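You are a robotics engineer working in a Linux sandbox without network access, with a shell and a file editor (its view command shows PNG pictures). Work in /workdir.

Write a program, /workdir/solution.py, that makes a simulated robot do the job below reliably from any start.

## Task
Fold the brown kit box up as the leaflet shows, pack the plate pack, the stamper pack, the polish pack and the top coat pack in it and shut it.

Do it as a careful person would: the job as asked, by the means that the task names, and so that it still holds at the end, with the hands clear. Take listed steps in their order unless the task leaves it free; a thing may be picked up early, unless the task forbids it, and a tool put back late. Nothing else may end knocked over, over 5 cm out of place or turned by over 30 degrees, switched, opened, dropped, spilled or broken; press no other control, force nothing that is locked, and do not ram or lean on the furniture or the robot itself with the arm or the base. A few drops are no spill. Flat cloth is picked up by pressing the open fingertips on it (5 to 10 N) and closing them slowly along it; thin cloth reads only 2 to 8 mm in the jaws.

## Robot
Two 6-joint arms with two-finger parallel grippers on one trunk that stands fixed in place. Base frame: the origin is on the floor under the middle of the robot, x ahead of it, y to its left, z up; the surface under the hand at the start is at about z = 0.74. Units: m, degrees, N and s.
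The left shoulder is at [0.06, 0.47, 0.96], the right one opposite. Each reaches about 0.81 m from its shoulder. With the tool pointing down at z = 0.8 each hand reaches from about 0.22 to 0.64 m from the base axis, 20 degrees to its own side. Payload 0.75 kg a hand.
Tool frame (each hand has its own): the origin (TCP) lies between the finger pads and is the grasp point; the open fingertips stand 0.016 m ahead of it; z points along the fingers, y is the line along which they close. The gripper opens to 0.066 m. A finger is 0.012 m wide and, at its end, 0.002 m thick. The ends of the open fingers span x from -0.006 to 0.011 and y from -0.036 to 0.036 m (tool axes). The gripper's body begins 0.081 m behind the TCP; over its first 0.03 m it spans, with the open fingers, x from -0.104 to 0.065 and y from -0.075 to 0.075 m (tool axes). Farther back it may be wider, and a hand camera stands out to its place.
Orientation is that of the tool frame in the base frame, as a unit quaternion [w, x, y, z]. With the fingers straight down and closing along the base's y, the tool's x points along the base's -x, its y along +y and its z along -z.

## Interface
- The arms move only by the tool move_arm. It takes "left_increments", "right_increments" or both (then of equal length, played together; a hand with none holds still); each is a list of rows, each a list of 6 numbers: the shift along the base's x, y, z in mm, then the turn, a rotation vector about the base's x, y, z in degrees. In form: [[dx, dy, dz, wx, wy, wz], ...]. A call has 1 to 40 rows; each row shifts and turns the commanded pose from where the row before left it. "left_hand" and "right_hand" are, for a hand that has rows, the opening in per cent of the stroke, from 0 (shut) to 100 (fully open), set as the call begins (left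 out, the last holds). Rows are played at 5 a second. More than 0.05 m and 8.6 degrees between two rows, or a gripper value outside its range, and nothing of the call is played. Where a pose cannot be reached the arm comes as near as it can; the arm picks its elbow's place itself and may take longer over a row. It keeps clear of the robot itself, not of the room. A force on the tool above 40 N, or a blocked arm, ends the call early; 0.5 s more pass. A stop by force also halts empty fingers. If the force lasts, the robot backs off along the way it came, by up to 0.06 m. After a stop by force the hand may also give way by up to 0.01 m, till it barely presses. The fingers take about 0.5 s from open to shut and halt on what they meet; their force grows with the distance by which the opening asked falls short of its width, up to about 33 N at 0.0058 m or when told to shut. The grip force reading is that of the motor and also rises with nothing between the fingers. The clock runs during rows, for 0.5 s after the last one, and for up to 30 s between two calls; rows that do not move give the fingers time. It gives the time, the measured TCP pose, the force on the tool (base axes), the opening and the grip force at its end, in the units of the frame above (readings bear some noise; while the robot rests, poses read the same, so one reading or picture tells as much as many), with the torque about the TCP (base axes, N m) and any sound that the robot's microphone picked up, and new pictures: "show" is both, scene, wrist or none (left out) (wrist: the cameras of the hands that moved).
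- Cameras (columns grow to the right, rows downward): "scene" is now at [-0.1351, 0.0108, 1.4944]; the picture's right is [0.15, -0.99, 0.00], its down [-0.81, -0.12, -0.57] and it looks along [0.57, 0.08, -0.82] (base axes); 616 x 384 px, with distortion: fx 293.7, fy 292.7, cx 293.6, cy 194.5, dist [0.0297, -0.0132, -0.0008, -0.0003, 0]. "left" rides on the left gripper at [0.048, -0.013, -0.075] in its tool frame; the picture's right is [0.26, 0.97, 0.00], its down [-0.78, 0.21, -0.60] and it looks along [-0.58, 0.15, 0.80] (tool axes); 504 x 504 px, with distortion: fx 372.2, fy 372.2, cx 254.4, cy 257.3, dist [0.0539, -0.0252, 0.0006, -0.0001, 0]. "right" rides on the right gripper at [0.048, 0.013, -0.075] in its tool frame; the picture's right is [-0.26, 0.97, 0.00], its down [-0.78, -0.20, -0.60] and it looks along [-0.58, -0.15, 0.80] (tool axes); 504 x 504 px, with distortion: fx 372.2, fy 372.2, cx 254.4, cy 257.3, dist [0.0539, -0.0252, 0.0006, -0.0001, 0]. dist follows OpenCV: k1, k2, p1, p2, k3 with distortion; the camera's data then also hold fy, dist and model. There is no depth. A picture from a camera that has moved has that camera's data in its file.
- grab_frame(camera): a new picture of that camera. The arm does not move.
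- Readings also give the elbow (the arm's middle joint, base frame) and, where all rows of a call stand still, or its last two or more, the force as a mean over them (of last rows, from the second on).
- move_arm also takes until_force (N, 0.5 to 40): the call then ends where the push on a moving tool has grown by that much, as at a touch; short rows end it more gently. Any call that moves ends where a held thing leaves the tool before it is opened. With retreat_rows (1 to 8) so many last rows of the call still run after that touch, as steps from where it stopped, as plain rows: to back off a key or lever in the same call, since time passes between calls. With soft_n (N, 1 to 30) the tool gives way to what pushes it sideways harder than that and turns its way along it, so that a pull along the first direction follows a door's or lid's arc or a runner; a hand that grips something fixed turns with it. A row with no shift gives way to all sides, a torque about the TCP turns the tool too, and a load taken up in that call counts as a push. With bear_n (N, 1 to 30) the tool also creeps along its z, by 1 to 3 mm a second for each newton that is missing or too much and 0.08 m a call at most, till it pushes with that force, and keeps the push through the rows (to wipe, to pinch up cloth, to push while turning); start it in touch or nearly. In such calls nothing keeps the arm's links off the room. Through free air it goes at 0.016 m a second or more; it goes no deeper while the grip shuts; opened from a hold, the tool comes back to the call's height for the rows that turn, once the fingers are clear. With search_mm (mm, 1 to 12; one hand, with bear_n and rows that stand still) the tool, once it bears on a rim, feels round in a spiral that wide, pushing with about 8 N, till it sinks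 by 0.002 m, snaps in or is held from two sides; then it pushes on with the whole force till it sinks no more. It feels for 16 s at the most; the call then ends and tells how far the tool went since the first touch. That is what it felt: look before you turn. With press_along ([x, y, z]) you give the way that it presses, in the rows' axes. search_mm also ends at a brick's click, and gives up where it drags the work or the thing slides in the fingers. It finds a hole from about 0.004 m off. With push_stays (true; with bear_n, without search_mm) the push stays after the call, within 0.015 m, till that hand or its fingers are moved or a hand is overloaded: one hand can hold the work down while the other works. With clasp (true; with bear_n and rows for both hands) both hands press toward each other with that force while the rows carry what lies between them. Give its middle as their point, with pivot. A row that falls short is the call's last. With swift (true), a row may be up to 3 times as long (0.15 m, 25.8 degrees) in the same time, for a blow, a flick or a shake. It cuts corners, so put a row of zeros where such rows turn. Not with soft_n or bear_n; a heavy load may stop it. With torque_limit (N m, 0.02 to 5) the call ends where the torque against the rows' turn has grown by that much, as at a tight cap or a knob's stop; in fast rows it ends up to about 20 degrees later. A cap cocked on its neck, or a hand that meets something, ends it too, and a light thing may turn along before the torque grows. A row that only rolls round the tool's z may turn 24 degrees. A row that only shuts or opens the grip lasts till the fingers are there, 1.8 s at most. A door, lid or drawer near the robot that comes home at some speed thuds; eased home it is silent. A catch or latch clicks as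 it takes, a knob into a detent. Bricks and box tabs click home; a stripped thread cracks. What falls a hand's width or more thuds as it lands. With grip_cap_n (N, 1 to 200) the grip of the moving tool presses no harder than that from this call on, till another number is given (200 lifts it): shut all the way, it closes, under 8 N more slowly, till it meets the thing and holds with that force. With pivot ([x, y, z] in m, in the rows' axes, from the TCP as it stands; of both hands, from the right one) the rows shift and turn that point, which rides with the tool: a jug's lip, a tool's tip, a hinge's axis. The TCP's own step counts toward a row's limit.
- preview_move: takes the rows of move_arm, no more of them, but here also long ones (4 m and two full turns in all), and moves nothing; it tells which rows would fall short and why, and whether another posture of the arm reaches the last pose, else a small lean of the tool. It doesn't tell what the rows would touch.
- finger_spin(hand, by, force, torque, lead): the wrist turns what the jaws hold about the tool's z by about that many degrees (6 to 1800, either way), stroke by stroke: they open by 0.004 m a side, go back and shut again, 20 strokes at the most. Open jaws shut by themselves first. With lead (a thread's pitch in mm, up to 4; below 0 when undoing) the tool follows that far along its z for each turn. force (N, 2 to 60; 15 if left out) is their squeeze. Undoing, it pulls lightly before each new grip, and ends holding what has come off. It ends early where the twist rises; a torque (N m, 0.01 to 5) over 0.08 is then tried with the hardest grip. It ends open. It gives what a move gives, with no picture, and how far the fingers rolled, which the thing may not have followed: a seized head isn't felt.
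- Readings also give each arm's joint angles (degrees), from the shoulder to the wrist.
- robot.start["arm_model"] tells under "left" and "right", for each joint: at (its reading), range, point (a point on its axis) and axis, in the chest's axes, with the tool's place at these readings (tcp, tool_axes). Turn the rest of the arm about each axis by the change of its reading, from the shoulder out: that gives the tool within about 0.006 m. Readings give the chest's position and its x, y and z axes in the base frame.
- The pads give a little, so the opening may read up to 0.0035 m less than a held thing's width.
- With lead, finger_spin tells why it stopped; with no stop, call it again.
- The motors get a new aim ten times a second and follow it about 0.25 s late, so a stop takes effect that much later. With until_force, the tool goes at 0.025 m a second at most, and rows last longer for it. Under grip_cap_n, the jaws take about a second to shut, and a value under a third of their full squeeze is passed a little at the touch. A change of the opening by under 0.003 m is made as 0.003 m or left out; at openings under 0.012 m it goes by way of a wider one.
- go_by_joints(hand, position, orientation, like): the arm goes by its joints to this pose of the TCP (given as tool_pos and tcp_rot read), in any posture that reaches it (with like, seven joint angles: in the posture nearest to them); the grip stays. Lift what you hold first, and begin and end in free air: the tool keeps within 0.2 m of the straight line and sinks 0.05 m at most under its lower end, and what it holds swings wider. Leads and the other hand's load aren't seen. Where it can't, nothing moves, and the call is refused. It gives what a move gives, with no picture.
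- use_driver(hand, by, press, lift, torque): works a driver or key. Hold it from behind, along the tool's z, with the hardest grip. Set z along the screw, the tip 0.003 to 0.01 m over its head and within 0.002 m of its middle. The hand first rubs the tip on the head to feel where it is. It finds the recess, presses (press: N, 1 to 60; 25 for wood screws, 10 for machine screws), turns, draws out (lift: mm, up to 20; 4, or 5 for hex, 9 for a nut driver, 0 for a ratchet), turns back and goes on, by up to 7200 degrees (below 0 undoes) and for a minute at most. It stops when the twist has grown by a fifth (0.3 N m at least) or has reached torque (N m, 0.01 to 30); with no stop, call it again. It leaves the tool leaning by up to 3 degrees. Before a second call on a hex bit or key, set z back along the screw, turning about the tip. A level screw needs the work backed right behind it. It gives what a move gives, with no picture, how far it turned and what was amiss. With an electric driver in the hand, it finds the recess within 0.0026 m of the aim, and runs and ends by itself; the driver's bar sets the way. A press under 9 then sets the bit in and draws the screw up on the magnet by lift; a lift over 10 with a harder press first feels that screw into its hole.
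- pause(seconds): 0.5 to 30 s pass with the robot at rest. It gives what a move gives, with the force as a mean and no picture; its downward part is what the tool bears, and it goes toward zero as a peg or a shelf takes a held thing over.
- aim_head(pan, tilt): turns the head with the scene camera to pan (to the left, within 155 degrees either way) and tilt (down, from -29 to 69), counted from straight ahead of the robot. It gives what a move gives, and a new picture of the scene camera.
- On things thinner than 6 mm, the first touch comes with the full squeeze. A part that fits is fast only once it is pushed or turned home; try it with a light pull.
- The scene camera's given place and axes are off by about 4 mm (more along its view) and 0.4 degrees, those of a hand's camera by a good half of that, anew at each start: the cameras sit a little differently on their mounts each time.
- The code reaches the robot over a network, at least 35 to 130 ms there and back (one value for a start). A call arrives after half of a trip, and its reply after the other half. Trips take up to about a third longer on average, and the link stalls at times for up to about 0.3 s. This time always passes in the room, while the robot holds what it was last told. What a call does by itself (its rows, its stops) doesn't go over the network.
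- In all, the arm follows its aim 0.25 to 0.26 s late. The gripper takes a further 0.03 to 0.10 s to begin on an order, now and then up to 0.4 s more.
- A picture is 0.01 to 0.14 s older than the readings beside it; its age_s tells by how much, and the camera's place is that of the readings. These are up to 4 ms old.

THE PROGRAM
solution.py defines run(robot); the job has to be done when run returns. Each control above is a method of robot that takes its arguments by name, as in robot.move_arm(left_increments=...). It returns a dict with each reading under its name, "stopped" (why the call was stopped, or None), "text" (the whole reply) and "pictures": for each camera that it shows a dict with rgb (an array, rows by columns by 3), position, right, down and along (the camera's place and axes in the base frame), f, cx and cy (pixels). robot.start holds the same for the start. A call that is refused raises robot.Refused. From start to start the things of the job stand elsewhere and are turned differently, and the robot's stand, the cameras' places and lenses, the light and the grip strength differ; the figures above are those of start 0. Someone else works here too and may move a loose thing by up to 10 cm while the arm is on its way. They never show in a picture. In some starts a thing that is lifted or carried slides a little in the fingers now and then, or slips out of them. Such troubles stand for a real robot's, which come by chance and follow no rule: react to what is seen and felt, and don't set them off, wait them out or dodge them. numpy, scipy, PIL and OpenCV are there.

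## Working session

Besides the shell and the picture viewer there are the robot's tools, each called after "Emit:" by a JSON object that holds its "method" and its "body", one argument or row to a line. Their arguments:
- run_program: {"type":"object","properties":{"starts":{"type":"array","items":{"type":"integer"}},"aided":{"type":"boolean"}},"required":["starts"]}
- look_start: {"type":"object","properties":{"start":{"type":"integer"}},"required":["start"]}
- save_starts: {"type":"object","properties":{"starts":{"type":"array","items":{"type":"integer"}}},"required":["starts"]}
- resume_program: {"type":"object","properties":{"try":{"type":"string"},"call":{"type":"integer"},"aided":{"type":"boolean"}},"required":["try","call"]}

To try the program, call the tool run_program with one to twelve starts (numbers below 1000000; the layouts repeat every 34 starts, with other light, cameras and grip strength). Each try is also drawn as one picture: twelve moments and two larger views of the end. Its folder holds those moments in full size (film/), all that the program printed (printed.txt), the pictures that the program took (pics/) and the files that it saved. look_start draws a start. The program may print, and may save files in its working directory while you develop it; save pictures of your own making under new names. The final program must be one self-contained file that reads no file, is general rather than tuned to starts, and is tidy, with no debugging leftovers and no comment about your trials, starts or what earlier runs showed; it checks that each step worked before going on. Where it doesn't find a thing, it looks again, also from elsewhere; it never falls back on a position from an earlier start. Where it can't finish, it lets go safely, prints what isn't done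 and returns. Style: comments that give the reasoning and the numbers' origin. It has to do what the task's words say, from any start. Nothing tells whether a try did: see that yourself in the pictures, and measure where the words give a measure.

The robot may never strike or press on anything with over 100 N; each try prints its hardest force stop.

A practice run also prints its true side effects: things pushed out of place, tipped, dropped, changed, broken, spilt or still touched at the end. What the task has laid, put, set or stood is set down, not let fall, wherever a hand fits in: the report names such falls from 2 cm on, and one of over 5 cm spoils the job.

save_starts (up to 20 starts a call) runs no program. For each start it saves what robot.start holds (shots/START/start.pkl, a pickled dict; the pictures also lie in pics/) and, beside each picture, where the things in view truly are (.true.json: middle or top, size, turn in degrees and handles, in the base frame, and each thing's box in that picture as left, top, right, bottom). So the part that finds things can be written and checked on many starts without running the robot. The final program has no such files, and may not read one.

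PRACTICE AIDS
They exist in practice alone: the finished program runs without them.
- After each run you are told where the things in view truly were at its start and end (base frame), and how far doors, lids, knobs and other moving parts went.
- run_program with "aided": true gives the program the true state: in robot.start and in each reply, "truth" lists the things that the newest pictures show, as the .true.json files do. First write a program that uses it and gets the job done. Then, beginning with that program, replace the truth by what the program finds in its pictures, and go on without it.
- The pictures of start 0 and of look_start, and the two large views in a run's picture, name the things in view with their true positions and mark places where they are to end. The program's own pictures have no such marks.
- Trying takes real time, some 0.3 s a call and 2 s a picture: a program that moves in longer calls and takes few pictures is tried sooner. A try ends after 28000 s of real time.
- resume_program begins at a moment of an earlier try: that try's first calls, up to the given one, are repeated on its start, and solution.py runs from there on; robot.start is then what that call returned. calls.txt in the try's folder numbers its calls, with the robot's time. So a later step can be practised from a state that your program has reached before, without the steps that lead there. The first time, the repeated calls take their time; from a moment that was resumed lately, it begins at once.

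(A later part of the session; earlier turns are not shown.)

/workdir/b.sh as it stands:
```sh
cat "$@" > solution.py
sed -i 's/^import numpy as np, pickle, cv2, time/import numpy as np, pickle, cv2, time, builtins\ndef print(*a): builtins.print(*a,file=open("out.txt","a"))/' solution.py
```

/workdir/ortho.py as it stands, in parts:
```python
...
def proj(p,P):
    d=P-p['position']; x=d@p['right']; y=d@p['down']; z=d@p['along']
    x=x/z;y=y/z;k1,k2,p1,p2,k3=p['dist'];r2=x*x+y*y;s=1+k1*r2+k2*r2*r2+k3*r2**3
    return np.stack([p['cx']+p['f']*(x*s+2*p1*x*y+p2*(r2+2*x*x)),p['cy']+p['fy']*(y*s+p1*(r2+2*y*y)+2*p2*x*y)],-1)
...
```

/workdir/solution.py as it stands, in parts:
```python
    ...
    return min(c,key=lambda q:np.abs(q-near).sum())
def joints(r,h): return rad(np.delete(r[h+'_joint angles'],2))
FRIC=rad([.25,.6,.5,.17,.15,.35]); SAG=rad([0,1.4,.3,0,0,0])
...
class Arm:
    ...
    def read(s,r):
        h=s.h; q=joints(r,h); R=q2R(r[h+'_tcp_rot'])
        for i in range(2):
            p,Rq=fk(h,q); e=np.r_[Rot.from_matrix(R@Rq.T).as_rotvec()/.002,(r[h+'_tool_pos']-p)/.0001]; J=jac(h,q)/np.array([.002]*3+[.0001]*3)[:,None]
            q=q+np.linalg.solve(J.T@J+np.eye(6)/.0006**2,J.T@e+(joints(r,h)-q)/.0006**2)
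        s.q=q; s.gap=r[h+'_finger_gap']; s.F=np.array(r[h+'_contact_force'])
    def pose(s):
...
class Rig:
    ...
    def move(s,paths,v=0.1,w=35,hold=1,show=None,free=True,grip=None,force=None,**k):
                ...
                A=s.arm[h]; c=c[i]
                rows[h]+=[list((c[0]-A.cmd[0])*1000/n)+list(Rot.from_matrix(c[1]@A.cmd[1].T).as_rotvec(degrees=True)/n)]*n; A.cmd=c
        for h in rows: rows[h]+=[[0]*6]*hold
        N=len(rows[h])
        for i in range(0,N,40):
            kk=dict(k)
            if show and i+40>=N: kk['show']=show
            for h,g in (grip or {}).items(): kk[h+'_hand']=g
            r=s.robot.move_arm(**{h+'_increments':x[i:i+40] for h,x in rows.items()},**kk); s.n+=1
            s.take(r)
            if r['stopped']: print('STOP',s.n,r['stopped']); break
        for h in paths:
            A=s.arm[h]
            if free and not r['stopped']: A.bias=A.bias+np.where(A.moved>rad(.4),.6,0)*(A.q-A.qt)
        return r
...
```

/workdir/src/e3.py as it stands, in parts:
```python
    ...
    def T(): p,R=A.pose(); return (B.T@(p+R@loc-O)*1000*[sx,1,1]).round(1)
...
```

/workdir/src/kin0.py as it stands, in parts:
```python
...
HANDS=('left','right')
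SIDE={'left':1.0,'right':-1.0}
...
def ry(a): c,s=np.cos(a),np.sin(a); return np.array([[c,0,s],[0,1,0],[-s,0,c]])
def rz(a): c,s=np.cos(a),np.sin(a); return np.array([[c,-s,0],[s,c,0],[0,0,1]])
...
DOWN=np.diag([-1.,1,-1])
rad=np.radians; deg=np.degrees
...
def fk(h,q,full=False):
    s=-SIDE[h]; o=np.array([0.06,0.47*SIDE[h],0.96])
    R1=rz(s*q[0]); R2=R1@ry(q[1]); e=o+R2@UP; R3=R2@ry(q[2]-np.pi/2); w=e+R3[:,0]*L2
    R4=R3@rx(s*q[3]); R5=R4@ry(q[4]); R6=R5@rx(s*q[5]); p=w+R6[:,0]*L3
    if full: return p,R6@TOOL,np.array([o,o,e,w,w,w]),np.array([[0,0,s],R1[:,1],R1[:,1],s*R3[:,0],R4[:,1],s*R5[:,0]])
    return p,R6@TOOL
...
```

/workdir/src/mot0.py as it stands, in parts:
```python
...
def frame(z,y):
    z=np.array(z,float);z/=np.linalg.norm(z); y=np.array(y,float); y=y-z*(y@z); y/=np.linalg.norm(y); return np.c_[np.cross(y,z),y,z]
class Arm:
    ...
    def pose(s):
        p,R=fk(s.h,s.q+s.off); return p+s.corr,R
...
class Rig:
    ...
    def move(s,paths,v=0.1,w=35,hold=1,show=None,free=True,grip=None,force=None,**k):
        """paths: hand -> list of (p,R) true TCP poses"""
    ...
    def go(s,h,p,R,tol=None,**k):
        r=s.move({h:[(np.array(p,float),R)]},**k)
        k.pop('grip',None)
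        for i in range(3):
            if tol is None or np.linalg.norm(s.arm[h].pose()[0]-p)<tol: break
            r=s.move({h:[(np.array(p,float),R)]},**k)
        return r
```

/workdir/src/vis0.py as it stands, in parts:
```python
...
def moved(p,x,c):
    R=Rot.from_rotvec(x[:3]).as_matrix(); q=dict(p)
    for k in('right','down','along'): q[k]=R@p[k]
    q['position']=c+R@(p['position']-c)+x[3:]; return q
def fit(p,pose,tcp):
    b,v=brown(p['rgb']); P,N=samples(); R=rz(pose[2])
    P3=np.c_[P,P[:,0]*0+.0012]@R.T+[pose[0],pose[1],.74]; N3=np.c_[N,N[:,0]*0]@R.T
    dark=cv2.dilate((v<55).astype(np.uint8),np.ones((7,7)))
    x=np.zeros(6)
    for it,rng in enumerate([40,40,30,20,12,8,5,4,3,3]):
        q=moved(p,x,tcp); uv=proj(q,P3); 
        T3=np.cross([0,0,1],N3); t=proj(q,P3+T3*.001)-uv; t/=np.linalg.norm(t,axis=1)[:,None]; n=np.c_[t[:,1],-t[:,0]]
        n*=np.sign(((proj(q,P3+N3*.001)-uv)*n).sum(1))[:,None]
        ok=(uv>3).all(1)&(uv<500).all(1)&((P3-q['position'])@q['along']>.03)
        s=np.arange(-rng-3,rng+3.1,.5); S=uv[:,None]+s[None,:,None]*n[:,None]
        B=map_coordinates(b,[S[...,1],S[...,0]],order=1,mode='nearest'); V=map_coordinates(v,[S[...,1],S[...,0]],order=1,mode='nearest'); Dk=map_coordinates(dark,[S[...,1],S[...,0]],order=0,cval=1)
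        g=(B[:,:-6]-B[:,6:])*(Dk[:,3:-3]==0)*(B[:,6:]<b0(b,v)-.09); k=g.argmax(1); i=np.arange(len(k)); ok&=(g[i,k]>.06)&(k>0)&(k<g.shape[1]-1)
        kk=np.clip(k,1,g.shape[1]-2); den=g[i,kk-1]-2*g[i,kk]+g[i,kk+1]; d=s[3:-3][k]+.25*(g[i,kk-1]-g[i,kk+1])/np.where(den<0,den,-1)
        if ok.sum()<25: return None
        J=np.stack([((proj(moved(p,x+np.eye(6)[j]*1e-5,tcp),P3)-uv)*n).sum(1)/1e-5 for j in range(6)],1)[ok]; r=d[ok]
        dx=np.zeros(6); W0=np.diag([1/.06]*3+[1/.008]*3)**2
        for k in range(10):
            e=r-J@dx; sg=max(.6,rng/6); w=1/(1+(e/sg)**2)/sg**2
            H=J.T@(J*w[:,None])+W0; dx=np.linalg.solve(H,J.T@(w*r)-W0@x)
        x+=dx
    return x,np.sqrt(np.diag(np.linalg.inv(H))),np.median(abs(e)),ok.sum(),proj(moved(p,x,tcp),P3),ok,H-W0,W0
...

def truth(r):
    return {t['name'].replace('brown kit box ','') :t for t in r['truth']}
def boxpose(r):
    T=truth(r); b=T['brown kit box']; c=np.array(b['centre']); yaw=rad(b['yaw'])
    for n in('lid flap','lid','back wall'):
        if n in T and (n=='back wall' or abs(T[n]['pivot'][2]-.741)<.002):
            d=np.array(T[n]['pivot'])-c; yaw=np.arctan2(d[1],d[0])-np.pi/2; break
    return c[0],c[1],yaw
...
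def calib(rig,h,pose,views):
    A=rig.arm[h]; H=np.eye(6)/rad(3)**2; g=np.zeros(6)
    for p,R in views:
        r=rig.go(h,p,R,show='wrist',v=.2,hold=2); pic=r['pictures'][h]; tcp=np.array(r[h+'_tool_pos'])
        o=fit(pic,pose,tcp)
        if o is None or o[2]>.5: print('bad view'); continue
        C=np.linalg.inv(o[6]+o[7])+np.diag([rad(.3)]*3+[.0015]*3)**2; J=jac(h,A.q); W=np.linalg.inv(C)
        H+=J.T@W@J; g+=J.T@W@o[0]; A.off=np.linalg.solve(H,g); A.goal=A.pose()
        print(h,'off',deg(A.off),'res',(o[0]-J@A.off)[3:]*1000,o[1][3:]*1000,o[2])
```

View /workdir/v/a.png

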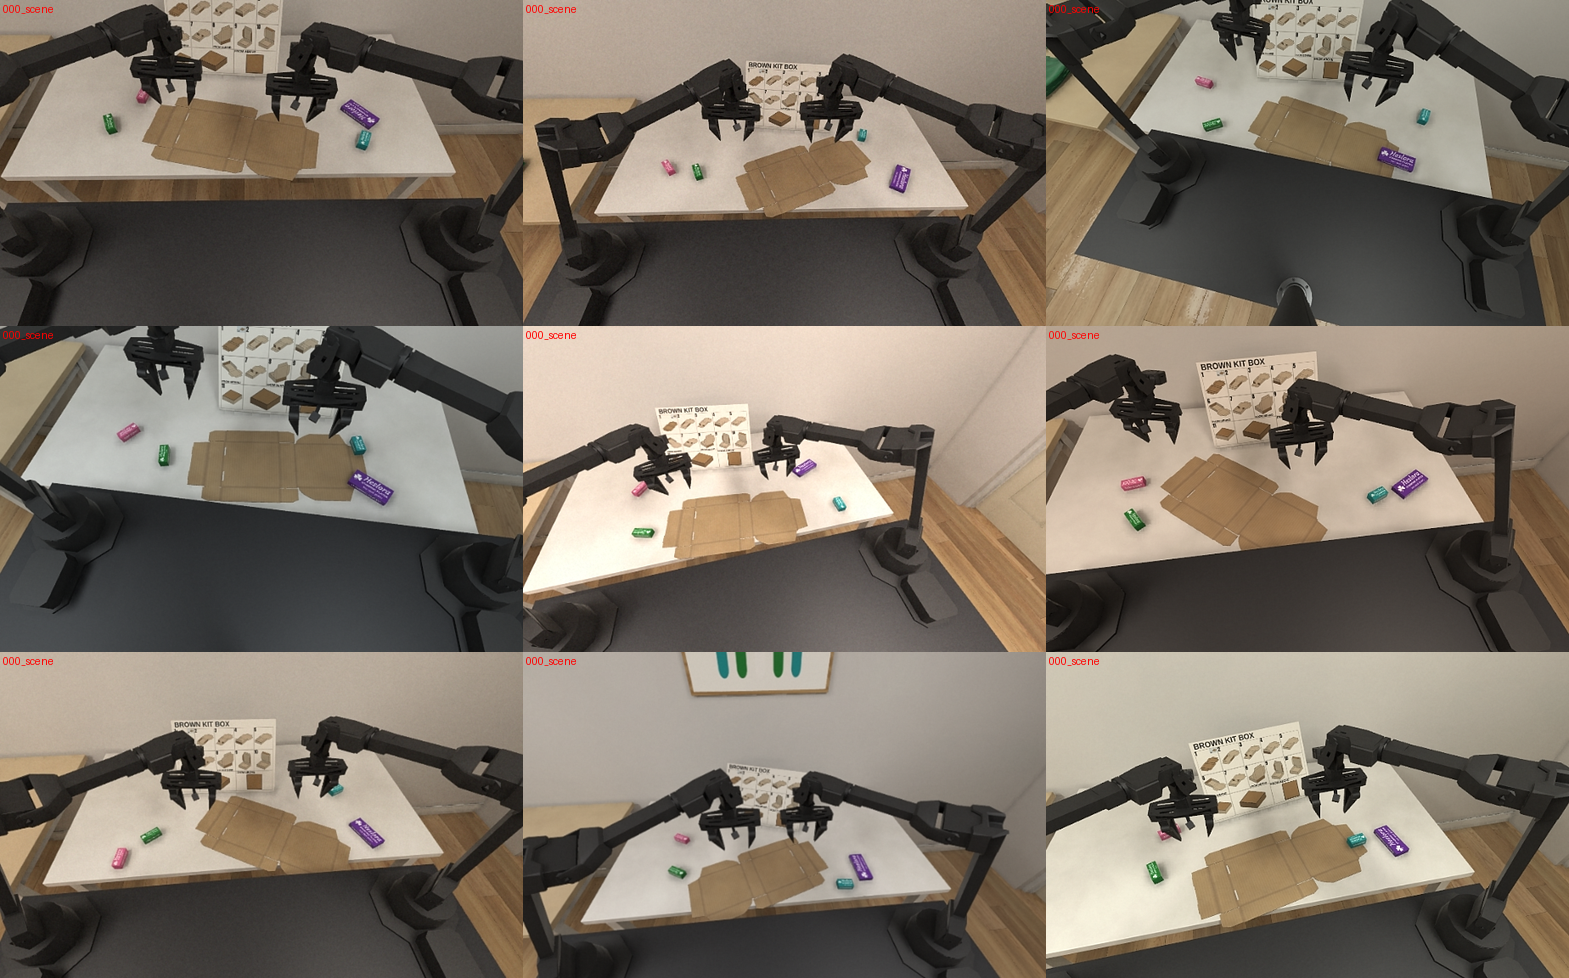

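```bash
cd /workdir && cat > top2.py <<'E'
import numpy as np,cv2,pickle
from ortho import proj
ims=[]
for i in range(34):
    p=pickle.load(open(f'shots/{i}/start.pkl','rb'))['pictures']['scene']
    res=4;xs=np.arange(900,150,-res);ys=np.arange(520,-520,-res)
    YY,XX=np.meshgrid(ys,xs)
    uv=proj(p,np.stack([XX/1000,YY/1000,XX*0+.74],-1)).astype(np.float32)
    o=cv2.remap(p['rgb'],uv[...,0],uv[...,1],cv2.INTER_LINEAR)[...,::-1].copy()
    for x in range(200,900,100): r=int((900-x)/res); o[r,::4]=(0,0,255); cv2.putText(o,str(x//100),(2,r),0,.35,(0,0,255))
    o[::4,130]=(0,0,255); cv2.putText(o,str(i),(20,20),0,.6,(255,0,0),2); ims.append(o)
ims+=[ims[0]*0]*2
cv2.imwrite('v/a.png',np.vstack([np.hstack(ims[k:k+6]) for k in range(0,36,6)]))
E
python3 top2.py
```

```text
(no output)
```

View /workdir/v/a.png

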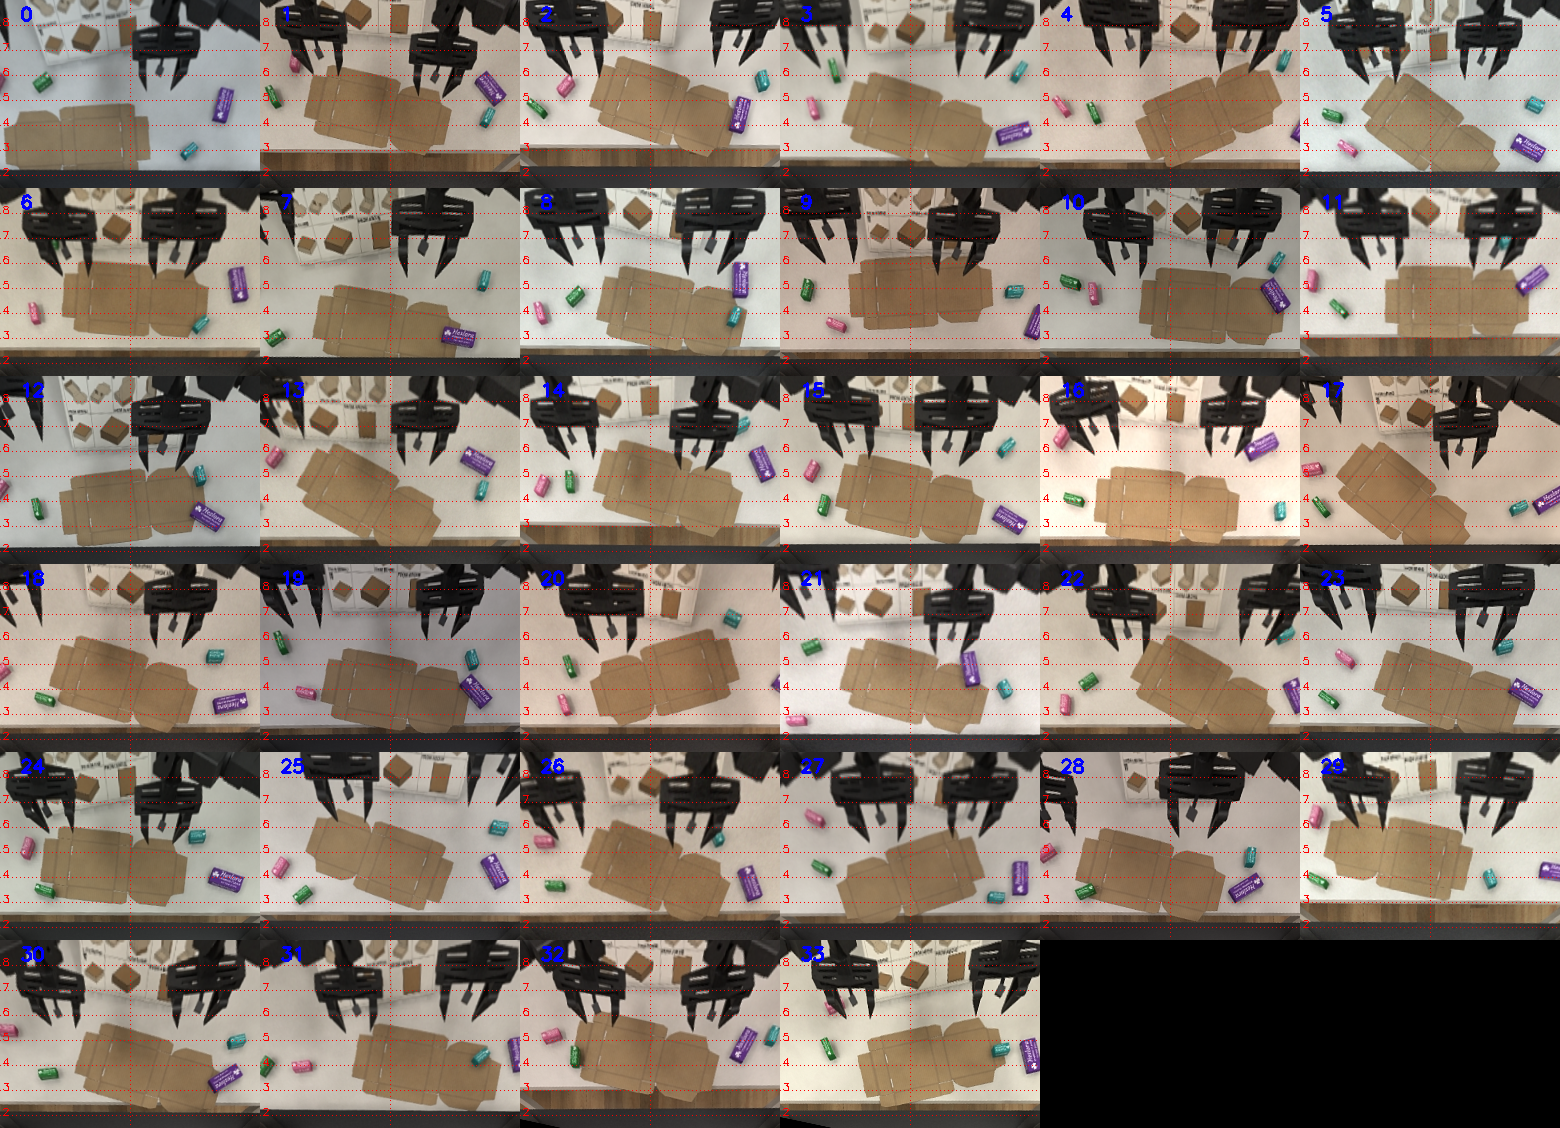

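```bash
cd /workdir && cat > src/e5.py <<'E'
def run(robot):
    rig=Rig(robot); pose=boxpose(robot.start)
    rig.move({h:[(np.array([.33,.33*SIDE[h],.98]),DOWN)] for h in HANDS},v=.2)
    for h in HANDS:
        s=SIDE[h]
        calib(rig,h,pose,[(np.array([.33,.2*s,.95]),rz(-s*rad(a))@ry(rad(10))@DOWN) for a in (20,60)])
        rig.go(h,[.33,.33*s,.95],DOWN,v=.2)
    C=np.array([[-0.26,0.97,0],[-.78,-.2,-.6],[-.58,-.15,.8]]).T
    Rc=np.array([[1,0,0],[0,-1,0],[0,0,-1.]]).T   # camera right, down, along in base
    U,_,V=np.linalg.svd(Rc@C.T); R=U@V; cam=np.array([.40,-.02,1.13]); p=cam-R@[.048,.013,-.075]
    rig.go('right',p,R,v=.2,tol=.002)
    out=[]
    for y,g in (([1,0,0],100),([1,0,0],0),([0,0,1],0)):
        z=np.array([0,-1,-.0]); Rl=frame(z,y)
        rig.go('left',[.40,-.06,.90],Rl,v=.15,grip={'left':g},tol=.002,hold=3)
        r=robot.grab_frame(camera='right'); pic=r['pictures']['right']; A=rig.arm['right']
        p0,R0=fk('right',A.q); p1,R1=A.pose(); pic=dict(pic)
        for k in('right','down','along'): pic[k]=R1@R0.T@pic[k]
        pic['position']=p1+R1@R0.T@(pic['position']-p0)
        out.append((pic,rig.arm['left'].pose(),rig.arm['left'].gap))
    pickle.dump(out,open('fing.pkl','wb'))
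E
sh b.sh src/kin0.py src/mot0.py src/vis0.py src/e5.py
```

```text
(no output)
```

Emit:
{"method": "run_program", "body": {
  "starts": [16],
  "aided": true
}}

```text
start 16: the program ran to its end; ended at 44 s after 22 calls; force stops 0; side effects: none; picture: runs/016_start16/film.png
truly, at the start (base frame, m): brown kit box middle [0.387, 0.099, 0.741], turned 175.0 degrees; plate pack middle [0.609, -0.363, 0.749], turned -63.0 degrees; brown kit box inside top [0.387, 0.098, 0.742], turned 175.0 degrees; stamper pack middle [0.349, -0.435, 0.753], turned 3.0 degrees; polish pack middle [0.396, 0.381, 0.753], turned 74.0 degrees; top coat pack middle [0.642, 0.427, 0.753], turned -33.0 degrees; brown kit box lid middle [0.366, -0.138, 0.741], turned to 0.0 degrees (shut 90.0, open 0.0); brown kit box left lid wing middle [0.474, -0.151, 0.741], turned to 0.0 degrees (shut 90.0, open 0.0); brown kit box lid flap middle [0.356, -0.25, 0.741], turned to 0.0 degrees (shut 90.0, open 0.0); brown kit box right lid wing middle [0.258, -0.132, 0.741], turned to 0.0 degrees (shut 90.0, open 0.0); brown kit box back wall middle [0.376, -0.021, 0.741], turned to -0.0 degrees (shut 90.0, open 0.0); brown kit box front wall middle [0.398, 0.219, 0.741], turned to -0.0 degrees (shut 90.0, open 0.0); brown kit box wall top middle [0.4, 0.248, 0.741], turned to -0.0 degrees (shut 90.0, open 0.0); brown kit box left back ear middle [0.493, -0.031, 0.741], turned to 0.0 degrees (shut 90.0, open 0.0); brown kit box right front ear middle [0.282, 0.23, 0.741], turned to -0.0 degrees (shut 90.0, open 0.0); brown kit box inner wall middle [0.403, 0.275, 0.741], turned to -0.0 degrees (shut 90.0, open 0.0)
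truly, at the end (base frame, m): brown kit box middle [0.387, 0.099, 0.741], turned 175.0 degrees; plate pack middle [0.609, -0.363, 0.749], turned -63.0 degrees; brown kit box inside top [0.387, 0.098, 0.742], turned 175.0 degrees; stamper pack middle [0.349, -0.435, 0.753], turned 3.0 degrees; polish pack middle [0.396, 0.381, 0.753], turned 74.0 degrees; top coat pack middle [0.642, 0.427, 0.753], turned -33.0 degrees; brown kit box back wall middle [0.376, -0.021, 0.741], turned to -0.0 degrees (shut 90.0, open 0.0); brown kit box lid middle [0.366, -0.138, 0.741], turned to 0.0 degrees (shut 90.0, open 0.0); brown kit box left back ear middle [0.493, -0.031, 0.741], turned to 0.0 degrees (shut 90.0, open 0.0); brown kit box left lid wing middle [0.474, -0.151, 0.741], turned to 0.0 degrees (shut 90.0, open 0.0); brown kit box right back ear middle [0.26, -0.01, 0.741], turned to 0.0 degrees (shut 90.0, open 0.0); brown kit box right lid wing middle [0.258, -0.132, 0.741], turned to 0.0 degrees (shut 90.0, open 0.0); brown kit box left side middle [0.504, 0.089, 0.741], turned to 0.0 degrees (shut 90.0, open 0.0); brown kit box lid flap middle [0.356, -0.25, 0.741], turned to 0.0 degrees (shut 90.0, open 0.0); brown kit box right side middle [0.27, 0.109, 0.741], turned to -0.0 degrees (shut 90.0, open 0.0); brown kit box front wall middle [0.398, 0.219, 0.741], turned to -0.0 degrees (shut 90.0, open 0.0)
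truly, parts that move: brown kit box lid turns from 90 (shut) to 0 (open) degrees: 0 at the start, 0 to 0 on the way, 0 at the end; brown kit box left lid wing turns from 90 (shut) to 0 (open) degrees: 0 at the start, 0 to 0 on the way, 0 at the end; brown kit box lid flap turns from 90 (shut) to 0 (open) degrees: 0 at the start, 0 to 0 on the way, 0 at the end; brown kit box right lid wing turns from 90 (shut) to 0 (open) degrees: 0 at the start, 0 to 0 on the way, 0 at the end; brown kit box back wall turns from 90 (shut) to 0 (open) degrees: -0 at the start, -0 to -0 on the way, -0 at the end; brown kit box front wall turns from 90 (shut) to 0 (open) degrees: -0 at the start, -0 to -0 on the way, -0 at the end; brown kit box wall top turns from 90 (shut) to 0 (open) degrees: -0 at the start, -0 to -0 on the way, -0 at the end; brown kit box left back ear turns from 90 (shut) to 0 (open) degrees: 0 at the start, 0 to 0 on the way, 0 at the end
```

```bash
cd /workdir && D=$(ls -d runs/* | tail -1); python3 - $D <<'E'
import pickle,sys,numpy as np,cv2
from ortho import proj
out=pickle.load(open(sys.argv[1]+'/fing.pkl','rb'));ims=[]
for k,(pic,(p,R),g) in enumerate(out):
    u=np.arange(-110,110,.45);z=np.arange(-170,40,.4);U,Z=np.meshgrid(u,z)
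    ax=R[:,1] if k<2 else R[:,0]
    P=p+U[...,None]/1000*ax+Z[...,None]/1000*R[:,2]
    uv=proj(pic,P).astype(np.float32);o=cv2.remap(pic['rgb'],uv[...,0],uv[...,1],cv2.INTER_CUBIC)[...,::-1].copy()
    o=(255*(o/255.)**.6).astype(np.uint8)
    for a in range(-160,40,20): r=int((a+170)/.4);o[r,::5]=(0,0,255);cv2.putText(o,str(a),(2,r),0,.4,(0,0,255))
    for a in range(-100,110,20): r=int((a+110)/.45);o[::5,r]=(0,0,255);cv2.putText(o,str(a),(r,520),0,.35,(0,0,255))
    ims.append(o)
cv2.imwrite('v/a.png',np.hstack(ims))
E
```

```text
(no output)
```

View /workdir/v/a.png

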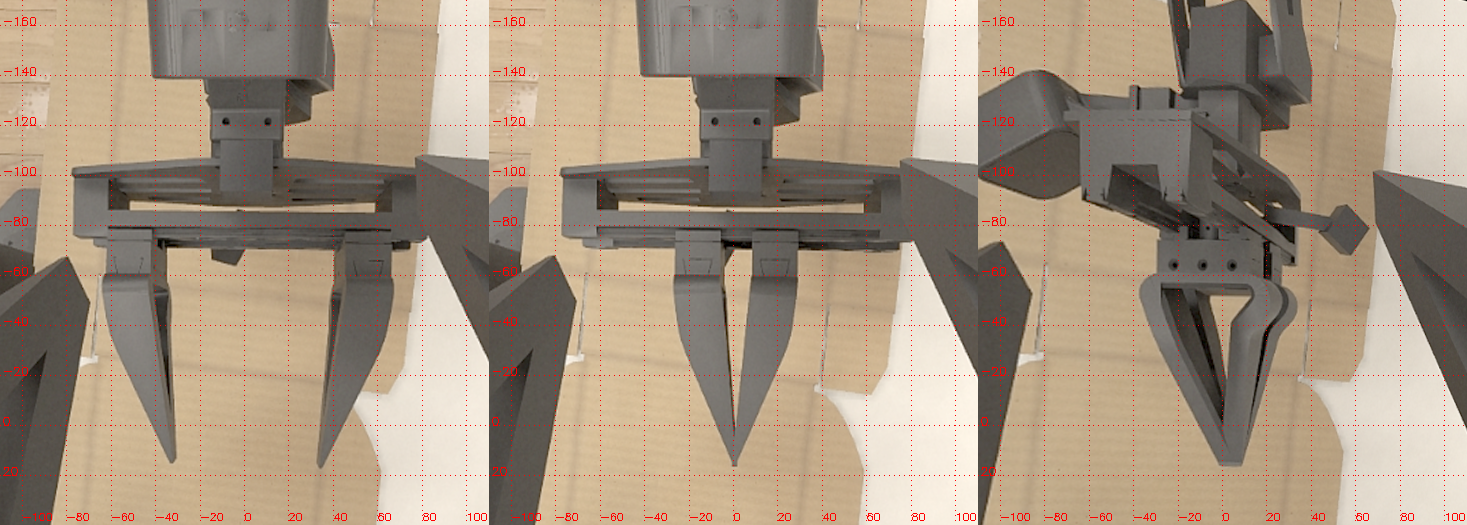

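```bash
cd /workdir
cat > src/1kin.py <<'E'
import cv2
import numpy as np
from scipy.spatial.transform import Rotation

rad, deg, norm = np.radians, np.degrees, np.linalg.norm
U, V, Z = np.eye(3)
TABLE = 0.74
SIDE = {'left': 1.0, 'right': -1.0}


def turn(vector):
    return Rotation.from_rotvec(vector).as_matrix()


def turn_between(start, end):
    return Rotation.from_matrix(end @ start.T).as_rotvec()


def unit(vector):
    return np.asarray(vector, float) / norm(vector)


def frame(along, camera_side):
    """Tool axes with the fingers along one direction and the camera toward another."""
    z = unit(along)
    x = unit(camera_side - z * (camera_side @ z))
    return np.c_[x, np.cross(z, x), z]


# ---------------------------------------------------------------- arm geometry
# Link lengths and joint ranges are those of robot.start['arm_model'].
UPPER_ARM = np.array([0.05955, 0, 0.3])
FOREARM, WRIST_TO_TCP = 0.3, 0.1998
LINK_TO_TOOL = turn(V * np.pi / 2)
# The joints' ranges less a margin, which also keeps off the stretched elbow
# and the straight wrist, where the robot's own solver would leave our path.
LOWEST, HIGHEST = rad([-170, -100, 24, -170, 10, -172]), rad([170, 68, 175, 170, 124, 172])


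def shoulder(side):
    return np.array([0.06, 0.47 * side, 0.96])


def chain(side, q):
    """TCP place and axes, and each joint's place and axis."""
    waist = turn(Z * -side * q[0])
    upper = waist @ turn(V * q[1])
    fore = upper @ turn(V * (q[2] - np.pi / 2))
    rolled = fore @ turn(U * -side * q[3])
    bent = rolled @ turn(V * q[4])
    top = shoulder(side)
    elbow = top + upper @ UPPER_ARM
    wrist = elbow + fore[:, 0] * FOREARM
    axes = [-side * Z, waist[:, 1], waist[:, 1], -side * fore[:, 0], rolled[:, 1], -side * bent[:, 0]]
    return (wrist + bent[:, 0] * WRIST_TO_TCP, bent @ turn(U * -side * q[5]) @ LINK_TO_TOOL,
            np.array([top, top, elbow, wrist, wrist, wrist]), np.array(axes))


def forward(side, q):
    return chain(side, q)[:2]


def jacobian(side, q, spot=np.zeros(3)):
    """Turn (rows 0-2) and shift (rows 3-5) of a spot on the tool for each joint."""
    place, axes, points, lines = chain(side, q)
    return np.vstack([lines.T, np.cross(lines, place + axes @ spot - points).T])


def inverse(side, place, axes):
    """Joint angles with the elbow up and the wrist bent down; None if out of reach."""
    to_wrist = place - axes[:, 2] * WRIST_TO_TCP - shoulder(side)
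    span, upper = norm(to_wrist), norm(UPPER_ARM)
    if not 0.1 < span < upper + FOREARM:
        return None
    crank = np.arctan2(UPPER_ARM[0], UPPER_ARM[2])
    heading = np.arctan2(to_wrist[1], to_wrist[0])
    lean = (np.arctan2(norm(to_wrist[:2]), to_wrist[2]) - crank
            - np.arccos((upper ** 2 + span ** 2 - FOREARM ** 2) / (2 * upper * span)))
    bend = np.pi + crank - np.arccos((upper ** 2 + FOREARM ** 2 - span ** 2) / (2 * upper * FOREARM))
    rest = (turn(Z * heading) @ turn(V * (lean + bend - np.pi / 2))).T @ axes @ LINK_TO_TOOL.T
    return np.array([-side * heading, lean, bend, -side * np.arctan2(rest[1, 0], -rest[2, 0]),
                     np.arccos(np.clip(rest[0, 0], -1, 1)), -side * np.arctan2(rest[0, 1], rest[0, 2])])


E
cat > src/2mot.py <<'E'
# ---------------------------------------------------------------- motion
# The joints are springs (N m/rad, from torque readings against deflection)
# with a dead band of friction, and they hang below their command.
STIFFNESS = np.array([43, 265, 227, 10.4, 37.1, 10.4])
DEAD_BAND = rad([0.25, 0.6, 0.5, 0.17, 0.15, 0.35])
SAG = rad([0, 1.4, 0.3, 0, 0, 0])
STROKE = 0.066
FINGERTIP = np.array([0.0025, 0, 0.016])
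ROW_TIME, ROW_SHIFT, ROW_TURN, ROWS_A_CALL = 0.2, 0.048, rad(8.4), 40


class Stuck(Exception):
    """The job cannot go on."""


class Hand:
    """One arm. Its joints truly stand at their readings plus `offset`."""

    def __init__(self, name, reply):
        self.name, self.side = name, SIDE[name]
        self.offset = np.zeros(6)
        self.shift = np.zeros(3)        # what the offsets leave unexplained near the work
        self.sag = SAG.copy()
        self.heading = np.zeros(6)      # which side of its dead band each joint is on
        self.push = np.zeros(3)
        self.spot = FINGERTIP           # the point of the tool that paths are given for
        self.read(reply)
        self.goal = self.q.copy()
        self.order = self.q - self.sag
        # At the start the command stands a centimetre above the tool, straight down.
        self.command = (np.array(reply[name + '_tool_pos']) + 0.01 * Z, frame(-Z, -U))

    def read(self, reply):
        """The joint readings are rounded; the finer tool pose sharpens them."""
        rounded = rad(np.delete(reply[self.name + '_joint angles'], 2))
        axes = Rotation.from_quat(np.roll(reply[self.name + '_tcp_rot'], -1)).as_matrix()
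        place, seen = forward(self.side, rounded)
        noise = np.repeat([0.002, 0.0001], 3)
        error = np.r_[turn_between(seen, axes), reply[self.name + '_tool_pos'] - place] / noise
        slope = jacobian(self.side, rounded) / noise[:, None]
        self.q = rounded + np.linalg.solve(slope.T @ slope + np.eye(6) / 0.0006 ** 2, slope.T @ error)
        self.gap = reply[self.name + '_finger_gap']

    def pose(self, q=None):
        place, axes = forward(self.side, (self.q if q is None else q) + self.offset)
        return place + self.shift + axes @ self.spot, axes

    def joints_for(self, place, axes):
        q = inverse(self.side, place - self.shift - axes @ self.spot, axes)
        if q is None or np.any(q - self.offset < LOWEST) or np.any(q - self.offset > HIGHEST):
            return None
        return q - self.offset

    def felt(self):
        """Force that the spot exerts, from how far the joints trail their orders.
        Across the fingers the soft wrist tells it to half a newton."""
        doubt = STIFFNESS * DEAD_BAND * [1.5, 1.5, 1.5, 1, 1, 1]
        lever = jacobian(self.side, self.q + self.offset, self.spot)[3:].T
        torque = STIFFNESS * (self.order + self.sag - self.q)
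        return np.linalg.lstsq(lever / doubt[:, None], torque / doubt, rcond=None)[0]

    def command_for(self, q, push):
        """The pose to order so that the joints come to q and the spot exerts `push`."""
        self.heading = np.clip(self.heading + (q - self.goal) / rad(0.08), -1, 1)
        self.goal = q
        load = jacobian(self.side, q + self.offset, self.spot)[3:].T @ push / STIFFNESS
        self.order = q + DEAD_BAND * self.heading - self.sag + load
        return forward(self.side, self.order)


def rows_between(start, end, shift, angle):
    return max(1, int(np.ceil(max(norm(end[0] - start[0]) / shift, norm(turn_between(start[1], end[1])) / angle))))


def between(start, end, share):
    return start[0] + (end[0] - start[0]) * share, turn(turn_between(start[1], end[1]) * share) @ start[1]


class Rig:
    """Both arms, moved along paths of true poses."""

    def __init__(self, robot):
        self.robot = robot
        self.hands = {name: Hand(name, robot.start) for name in SIDE}
        self.calls = 0

    def take(self, reply):
        self.calls += 1
        self.reply = reply
        for hand in self.hands.values():
            hand.read(reply)
        log_reply(self, reply)
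        return reply

    def wait(self, seconds):
        while seconds > 0:
            self.take(self.robot.pause(seconds=float(np.clip(seconds, 0.5, 30))))
            seconds -= 30

    def play(self, tracks, push=None, opening=None, rest=1, free=True, **options):
        """Play one list of joint angles for each hand, all of one length."""
        rows = {hand: [] for hand in tracks}
        before = {hand: (hand.goal, hand.push) for hand in tracks}
        for hand in tracks:
            hand.push = np.array((push or {}).get(hand, np.zeros(3)), float)
        count = len(next(iter(tracks.values())))
        for i in range(count):
            ramp = min(1, (i + 1) / min(count, 3))
            aims = {hand: hand.command_for(track[i], before[hand][1] * (1 - ramp) + hand.push * ramp)
                    for hand, track in tracks.items()}
            parts = max(rows_between(hand.command, aim, ROW_SHIFT, ROW_TURN) for hand, aim in aims.items())
            for hand, aim in aims.items():
                row = np.r_[(aim[0] - hand.command[0]) * 1000, deg(turn_between(hand.command[1], aim[1]))]
                rows[hand] += [list(row / parts)] * parts
                hand.command = aim
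        for hand, gap in (opening or {}).items():
            options[hand.name + '_hand'] = float(np.clip(100 * gap / STROKE, 0, 100))
        rows = {hand.name + '_increments': part + [[0.0] * 6] * rest for hand, part in rows.items()}
        for first in range(0, len(next(iter(rows.values()))), ROWS_A_CALL):
            reply = self.take(self.robot.move_arm(
                **{key: part[first:first + ROWS_A_CALL] for key, part in rows.items()}, **options))
            if reply['stopped']:
                raise Stuck('the arm was stopped: %s' % reply['stopped'])
        if free:
            for hand in tracks:
                moved = np.abs(hand.goal - before[hand][0]) > rad(0.4)
                hand.sag = hand.sag + 0.6 * moved * (hand.q - hand.goal)

    def move(self, paths, speed=0.1, spin=35, **options):
        """Straight lines through each hand's list of poses, the hands in step."""
        last = {hand: hand.pose(hand.goal) for hand in paths}
        tracks = {hand: [] for hand in paths}
        for i in range(max(map(len, paths.values()))):
            aims = {hand: path[min(i, len(path) - 1)] for hand, path in paths.items()}
            count = max(rows_between(last[hand], aim, speed * ROW_TIME, rad(spin) * ROW_TIME)
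                        for hand, aim in aims.items())
            for hand, aim in aims.items():
                tracks[hand] += [hand.joints_for(*between(last[hand], aim, (k + 1) / count)) for k in range(count)]
                if any(q is None for q in tracks[hand]):
                    raise Stuck('the %s hand cannot reach %s' % (hand.name, aim[0].round(3)))
            last = aims
        self.play(tracks, **options)

    def swing(self, aims, **options):
        """Through free air by the joints, which cannot run into a joint's stop."""
        ends = {hand: hand.joints_for(*aim) for hand, aim in aims.items()}
        for hand, end in ends.items():
            if end is None:
                raise Stuck('the %s hand cannot reach %s' % (hand.name, aims[hand][0].round(3)))
        count = max(max(rows_between(hand.pose(hand.goal), aims[hand], 0.035, rad(7)),
                        int(np.abs(end - hand.goal).max() / rad(7.5))) for hand, end in ends.items())
        self.play({hand: np.linspace(hand.goal, end, count + 1)[1:] for hand, end in ends.items()}, **options)

    def settle(self, hand, pose, within=0.0015, **options):
        """Go to a pose in free air and take out what the arm trails by."""
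        for _ in range(3):
            self.move({hand: [pose]}, **options)
            if norm(hand.pose()[0] - pose[0]) < within:
                break


E
cat > src/3box.py <<'E'
# ---------------------------------------------------------------- the box
# The box's own frame, in mm: u toward the side that is far from the robot, v toward
# the lid, z up, from the middle of the base. It is mirrored with the layout, so
# one set of moves serves whichever way the lid points.
CARD = 1.5


def both_halves(half):
    return half + [(-u, v) for u, v in reversed(half)]


# name: (parent, a point on the crease, direction from the crease out, outline when flat)
PANELS = {
    'base': (None, (0, 0), U, both_halves([(91, -94.6), (91, 94.6)])),
    'front': ('base', (0, -94.6), -V, both_halves([(93, -94.6), (93, -146.7)])),
    'top': ('front', (0, -146.7), -V, both_halves([(89.3, -146.7), (89.3, -151.4)])),
    'inner': ('top', (0, -151.4), -V, both_halves([(89.3, -151.4), (86.3, -201)])),
    'back': ('base', (0, 94.6), V, both_halves([(91, 94.6), (91, 146.7)])),
    'lid': ('back', (0, 146.7), V, both_halves([(87.5, 146.7), (87.5, 328.7)])),
    'flap': ('lid', (0, 328.7), V, both_halves([(85, 328.7), (72, 373)])),
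}
for _end, _sign in (('far', 1), ('near', -1)):
    for _name, _parent, _crease, _out, _outline in (
            ('side', 'base', (91, 0), U, [(91, -92.1), (143.2, -92.1), (143.2, 92.1), (91, 92.1)]),
            ('front ear', _end + ' side', (117, -92.1), -V,
             [(93.5, -92.1), (93.5, -151), (132, -151), (141.7, -131), (141.7, -92.1)]),
            ('back ear', _end + ' side', (117, 92.1), V,
             [(93.5, 92.1), (93.5, 148), (132, 148), (141.7, 129), (141.7, 92.1)]),
            ('wing', 'lid', (87.5, 240), U,
             [(87.5, 151.5), (103, 157), (117, 173), (130, 200), (130, 308), (87.5, 325.4)])):
        PANELS[_end + ' ' + _name] = (_parent, (_sign * _crease[0], _crease[1]), _out * [_sign, 1, 1],
                                      [(_sign * u, v) for u, v in _outline])


def fold(out, angle):
    """The turn that lifts the direction `out` toward z by an angle in degrees."""
    return (np.eye(3) + np.sin(rad(angle)) * (np.outer(Z, out) - np.outer(out, Z))
            + (np.cos(rad(angle)) - 1) * (np.outer(out, out) + np.outer(Z, Z)))


class Box:
    def __init__(self, x, y, yaw, mirror):
        """yaw turns the robot's x into u; mirror is +1 with the lid to the left."""
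        self.x, self.y, self.yaw, self.mirror = x, y, yaw, mirror
        self.angle = {name: 0.0 for name in PANELS if name != 'base'}

    @property
    def axes(self):
        return turn(Z * self.yaw) * [1, self.mirror, 1]

    def world(self, point):
        return np.asarray(point) / 1000 @ self.axes.T + [self.x, self.y, TABLE]

    def local(self, place):
        return (place - [self.x, self.y, TABLE]) @ self.axes * 1000

    def pose(self, point, along, camera_side):
        return self.world(point), frame(self.axes @ along, self.axes @ camera_side)

    def placing(self, name, angles=None):
        """Matrix and shift that carry a panel from its flat place to where it is now."""
        parent, crease, out, _ = PANELS[name]
        if parent is None:
            return np.eye(3), np.zeros(3)
        matrix, shift = self.placing(parent, angles)
        own = fold(out, (angles or {}).get(name, self.angle[name]))
        crease = np.r_[crease, CARD / 2]
        return matrix @ own, shift + matrix @ (crease - own @ crease)

    def on(self, name, flat, angles=None):
        matrix, shift = self.placing(name, angles)
        return np.asarray(flat) @ matrix.T + shift


E
cat > src/8truth.py <<'E'
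import pickle, builtins, time
from scipy.ndimage import map_coordinates
np.set_printoptions(precision=2,suppress=True,linewidth=200)
def print(*a): builtins.print(*a,file=open("out.txt","a"))
def log_reply(rig,r):
    for l in r['text'].split('\n'):
        if 'sound' in l or 'hear' in l or 'short' in l: print('   ',rig.calls,l[:200])
def truth(r): return {t['name'].replace('brown kit box ',''):t for t in r['truth']}
def tname(box,n):
    a,b=('right','left') if box.mirror>0 else ('left','right')
    return {'front':'front wall','top':'wall top','inner':'inner wall','back':'back wall','flap':'lid flap'}.get(n,n.replace('far',a).replace('near',b).replace('wing','lid wing'))
def true_box(r,box=None):
    T=truth(r)
    if 'brown kit box' not in T: return box
    b=T['brown kit box']; c=np.array(b['centre']); yaw=rad(b['yaw'])
    if 'back wall' in T and 'front wall' in T:
        d=np.array(T['back wall']['pivot'])-T['front wall']['pivot']; yaw=np.arctan2(d[1],d[0])-np.pi/2
    if 'lid flap' in T and abs(T['lid flap']['pivot'][2]-.741)<.003:
        d=np.array(T['lid flap']['pivot'])-c; yaw=np.arctan2(d[1],d[0])-np.pi/2
    m=box.mirror if box else (1 if np.cos(yaw)>0 else -1)
    if m<0: yaw-=np.pi
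    box=box or Box(0,0,0,m); box.x,box.y,box.yaw=c[0],c[1],(yaw+np.pi)%(2*np.pi)-np.pi; box.tilt=b['tilt']
    for n in box.angle:
        if tname(box,n) in T: box.angle[n]=T[tname(box,n)]['now']
    return box
def state(box): return ' '.join(f"{''.join(w[0] for w in n.split()) if ' ' in n else n}={a:.0f}" for n,a in box.angle.items() if abs(a)>.5)+f' | {box.x*1000:.0f} {box.y*1000:.0f} {deg(box.yaw):.1f} t{getattr(box,"tilt",0)}'
E
python3 - <<'E'
s=open('/workdir/src/vis0.py').read()
a=s[:s.index("def truth(r)")].replace("Rot.from_rotvec(x[:3]).as_matrix()","turn(x[:3])").replace("rz(pose[2])","turn(Z*pose[2])")
a+='''def calib(rig,A,box):
    H=np.eye(6)/rad(3)**2; g=np.zeros(6); s=A.side; pose=(box.x,box.y,box.yaw+(np.pi if box.mirror<0 else 0)); D=frame(-Z,-U)
    for p,R in [(np.array([.33,.2*s,.935]),turn(Z*-s*rad(a))@turn(V*rad(10))@D) for a in (20,60)]+[(np.array([.36,.1*s,.865]),turn(Z*-s*rad(40))@turn(V*rad(-10))@turn(Z*rad(-s*10))@D)]:
        rig.swing({A:(p,R)},show='wrist',rest=2); r=rig.reply; pic=r['pictures'][A.name]; o=fit(pic,pose,np.array(r[A.name+'_tool_pos']))
        if o is None or o[2]>.5: print('bad view'); continue
        C=np.linalg.inv(o[6]+o[7])+np.diag([rad(.3)]*3+[.0015]*3)**2; J=jacobian(s,A.q); W=np.linalg.inv(C)
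        H+=J.T@W@J; g+=J.T@W@o[0]; A.offset=np.linalg.solve(H,g)
    print(A.name,'off',deg(A.offset))
    rig.swing({A:(np.array([.33,.33*s,.95]),D)})
'''
open('/workdir/src/8truth.py','a').write(a)
E
cat > src/9a.py <<'E'
def leaning(toward, lean, aside=np.zeros(3), slant=0):
    """Fingers down, their tips leading by `lean` degrees one way and `slant` another."""
    along = toward * np.sin(rad(lean)) - Z * np.cos(rad(lean))
    return along * np.cos(rad(slant)) + aside * np.sin(rad(slant))

class Job:
    def __init__(self, robot):
        self.rig = Rig(robot); self.box = true_box(robot.start)
        self.F, self.L = (self.rig.hands[n] for n in (('left','right') if self.box.mirror<0 else ('right','left')))
    def look(self, tag=None):
        true_box(self.rig.take(self.rig.robot.grab_frame(camera='scene')), self.box)
        if tag: print(self.rig.calls, tag, state(self.box))
    def tip(self, hand): return self.box.local(hand.pose()[0])
    def use(self, hand, gap=0, toward=None, axes=None):
        hand.spot = FINGERTIP + (0 if toward is None else V*np.sign(axes[:,1]@self.box.axes@toward)*(gap/2+.001))
    def approach(self, hand, pose, gap, height=130):
        here, axes = hand.pose(hand.goal); z = TABLE+height/1000
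        if here[2] < z-.005: self.rig.move({hand:[(np.r_[here[:2],z],axes)]}, speed=.15)
        self.rig.swing({hand:(np.r_[pose[0][:2],max(z,pose[0][2])],pose[1])}, opening={hand:gap})
        self.rig.settle(hand, pose, speed=.15)
    def hold(self, hand, point, along, camera_side, force=28):
        at = lambda z: self.box.pose(np.r_[point,z], along, camera_side)
        self.use(hand); self.approach(hand, at(20), 0)
        self.rig.move({hand:[at(2)]}, speed=.03, free=False)
        self.rig.move({hand:[at(self.tip(hand)[2]-1)]}, free=False, push={hand:-force*Z})
    def brace(self, hand, force):
        self.rig.play({hand:[hand.goal]}, free=False, rest=0, push={hand:self.box.axes@force+Z*hand.push[2]})
    def pry(self, hand, holder, name, edge, inward, aside, slant, camera_side):
        box, rig = self.box, self.rig
        edge = np.r_[edge, 0.]
        def at(depth, z, lean):
            along = leaning(inward, lean, aside, slant); pad = inward*np.cos(rad(lean))+Z*np.sin(rad(lean))
            x = np.cross(pad, along)
            return box.pose(edge+inward*depth+Z*z, along, x*np.sign(x@camera_side))
        def correct(force): return hand.push+0.8*(box.axes@inward*force-hand.felt())*[1,1,0]
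        def meet(lean, force):
            rig.settle(hand, at(-10,14,lean), within=.002)
            rig.move({hand:[at(-10,-1,lean)]}, speed=.03, free=False)
            floor = self.tip(hand)[2]
            rig.move({hand:[at(-1,floor-1,lean)]}, speed=.03, free=False, push={hand:box.axes@inward*force})
            for _ in range(3):
                if norm(correct(force)-hand.push)<.4: break
                rig.play({hand:[hand.goal]}, free=False, rest=0, push={hand:correct(force)})
            return floor
        self.use(hand, STROKE, -inward, at(0,0,8)[1]); self.approach(hand, at(-10,14,8), STROKE)
        self.brace(holder, -2*inward)
        for attempt in range(6):
            floor = meet(8, 2); o=f'  pry {name} {self.tip(hand).round(1)}'
            for z in range(1,14):
                rig.move({hand:[at(-1,floor+z,8)]}, free=False, rest=0, push={hand:correct(2)})
                if self.tip(hand)[2] > floor+1.8: break
            o+=f' {z} {self.tip(hand).round(1)}'
            rig.move({hand:[at(-9,floor+z,8)]}, free=False)
            floor = meet(15, 2.5); o+=f' | {self.tip(hand).round(1)}'
            rig.move({hand:[at(z*z/104-1,floor+z,15+z*.3) for z in (6,12,18)]}, speed=.03, free=False, push={hand:hand.push})
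            self.look(); up = box.on(name, edge)[2]; print(o, self.tip(hand).round(1), 'up', round(up,1))
            if up > 10: break
            rig.move({hand:[at(-10,floor+18,15)]}, free=False)
        else: raise Stuck('pry')
        self.brace(holder, 0*inward)
        return at, floor
    def side(self, end, holds=(20,)):
        s = 1 if end=='far' else -1; name=end+' side'; F=self.F
        at, floor = self.pry(F, self.L, name, (s*143.2,-65), -s*U, V, 25 if s>0 else 10, -V)
        arc = lambda t: at(52.2-40*np.cos(rad(t))-2*np.sin(rad(t)), floor+40*np.sin(rad(t))-2*np.cos(rad(t)), np.interp(t,[60,120],[20,12]))
        a0=25
        for t in holds:
            self.rig.move({F:[arc(a) for a in np.linspace(a0,142,8)]}, speed=.08, free=False); self.rig.wait(t); self.look(f'held {t}'); a0=60
            self.rig.move({F:[arc(a) for a in np.linspace(142,60,6)]}, speed=.08, free=False); self.look('rest')
            if self.box.angle[name]>88: break
    def ear(self, hand, end, wall, along, camera_side, most=150, hold=0):
        s = 1 if end=='far' else -1; t = -1 if wall=='front' else 1; name=f'{end} {wall} ear'; box=self.box
        arc = lambda a: box.pose(np.array([s*91,t*92.1,30])+36*np.array([-s*np.sin(rad(a)),t*np.cos(rad(a)),0])+9*np.array([s*np.cos(rad(a)),t*np.sin(rad(a)),0]), along, camera_side)
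        self.use(hand); self.approach(hand, arc(-25), 0, height=90)
        self.rig.move({hand:[arc(a) for a in np.linspace(-10,most,9)]}, speed=.08, free=False); self.rig.wait(hold); self.look(name)
        self.rig.move({hand:[arc(a) for a in np.linspace(most,40,5)]}, speed=.1, free=False); self.look('rest')

def run(robot):
    job=Job(robot); rig=job.rig; F,L=job.F,job.L
    rig.swing({h:(np.array([.33,.33*h.side,.96]),frame(-Z,-U)) for h in (F,L)})
    for h in (F,L): calib(rig,h,job.box)
    job.hold(L,(0,75),unit([.25,-.5,-1]),unit([-.3,1,0]))
    job.side('far',(0,10,20,30,30,30))
    job.side('near',(30,30,30,30))
    job.ear(F,'far','front',-Z,unit([-.3,-1,0]))
    job.ear(F,'near','front',-Z,unit([-.3,-1,0]))
E
cat > b.sh <<'E'
cat src/1kin.py src/2mot.py src/3box.py "$@" > solution.py
E
sh b.sh src/8truth.py src/9a.py
```

```text
(no output)
```

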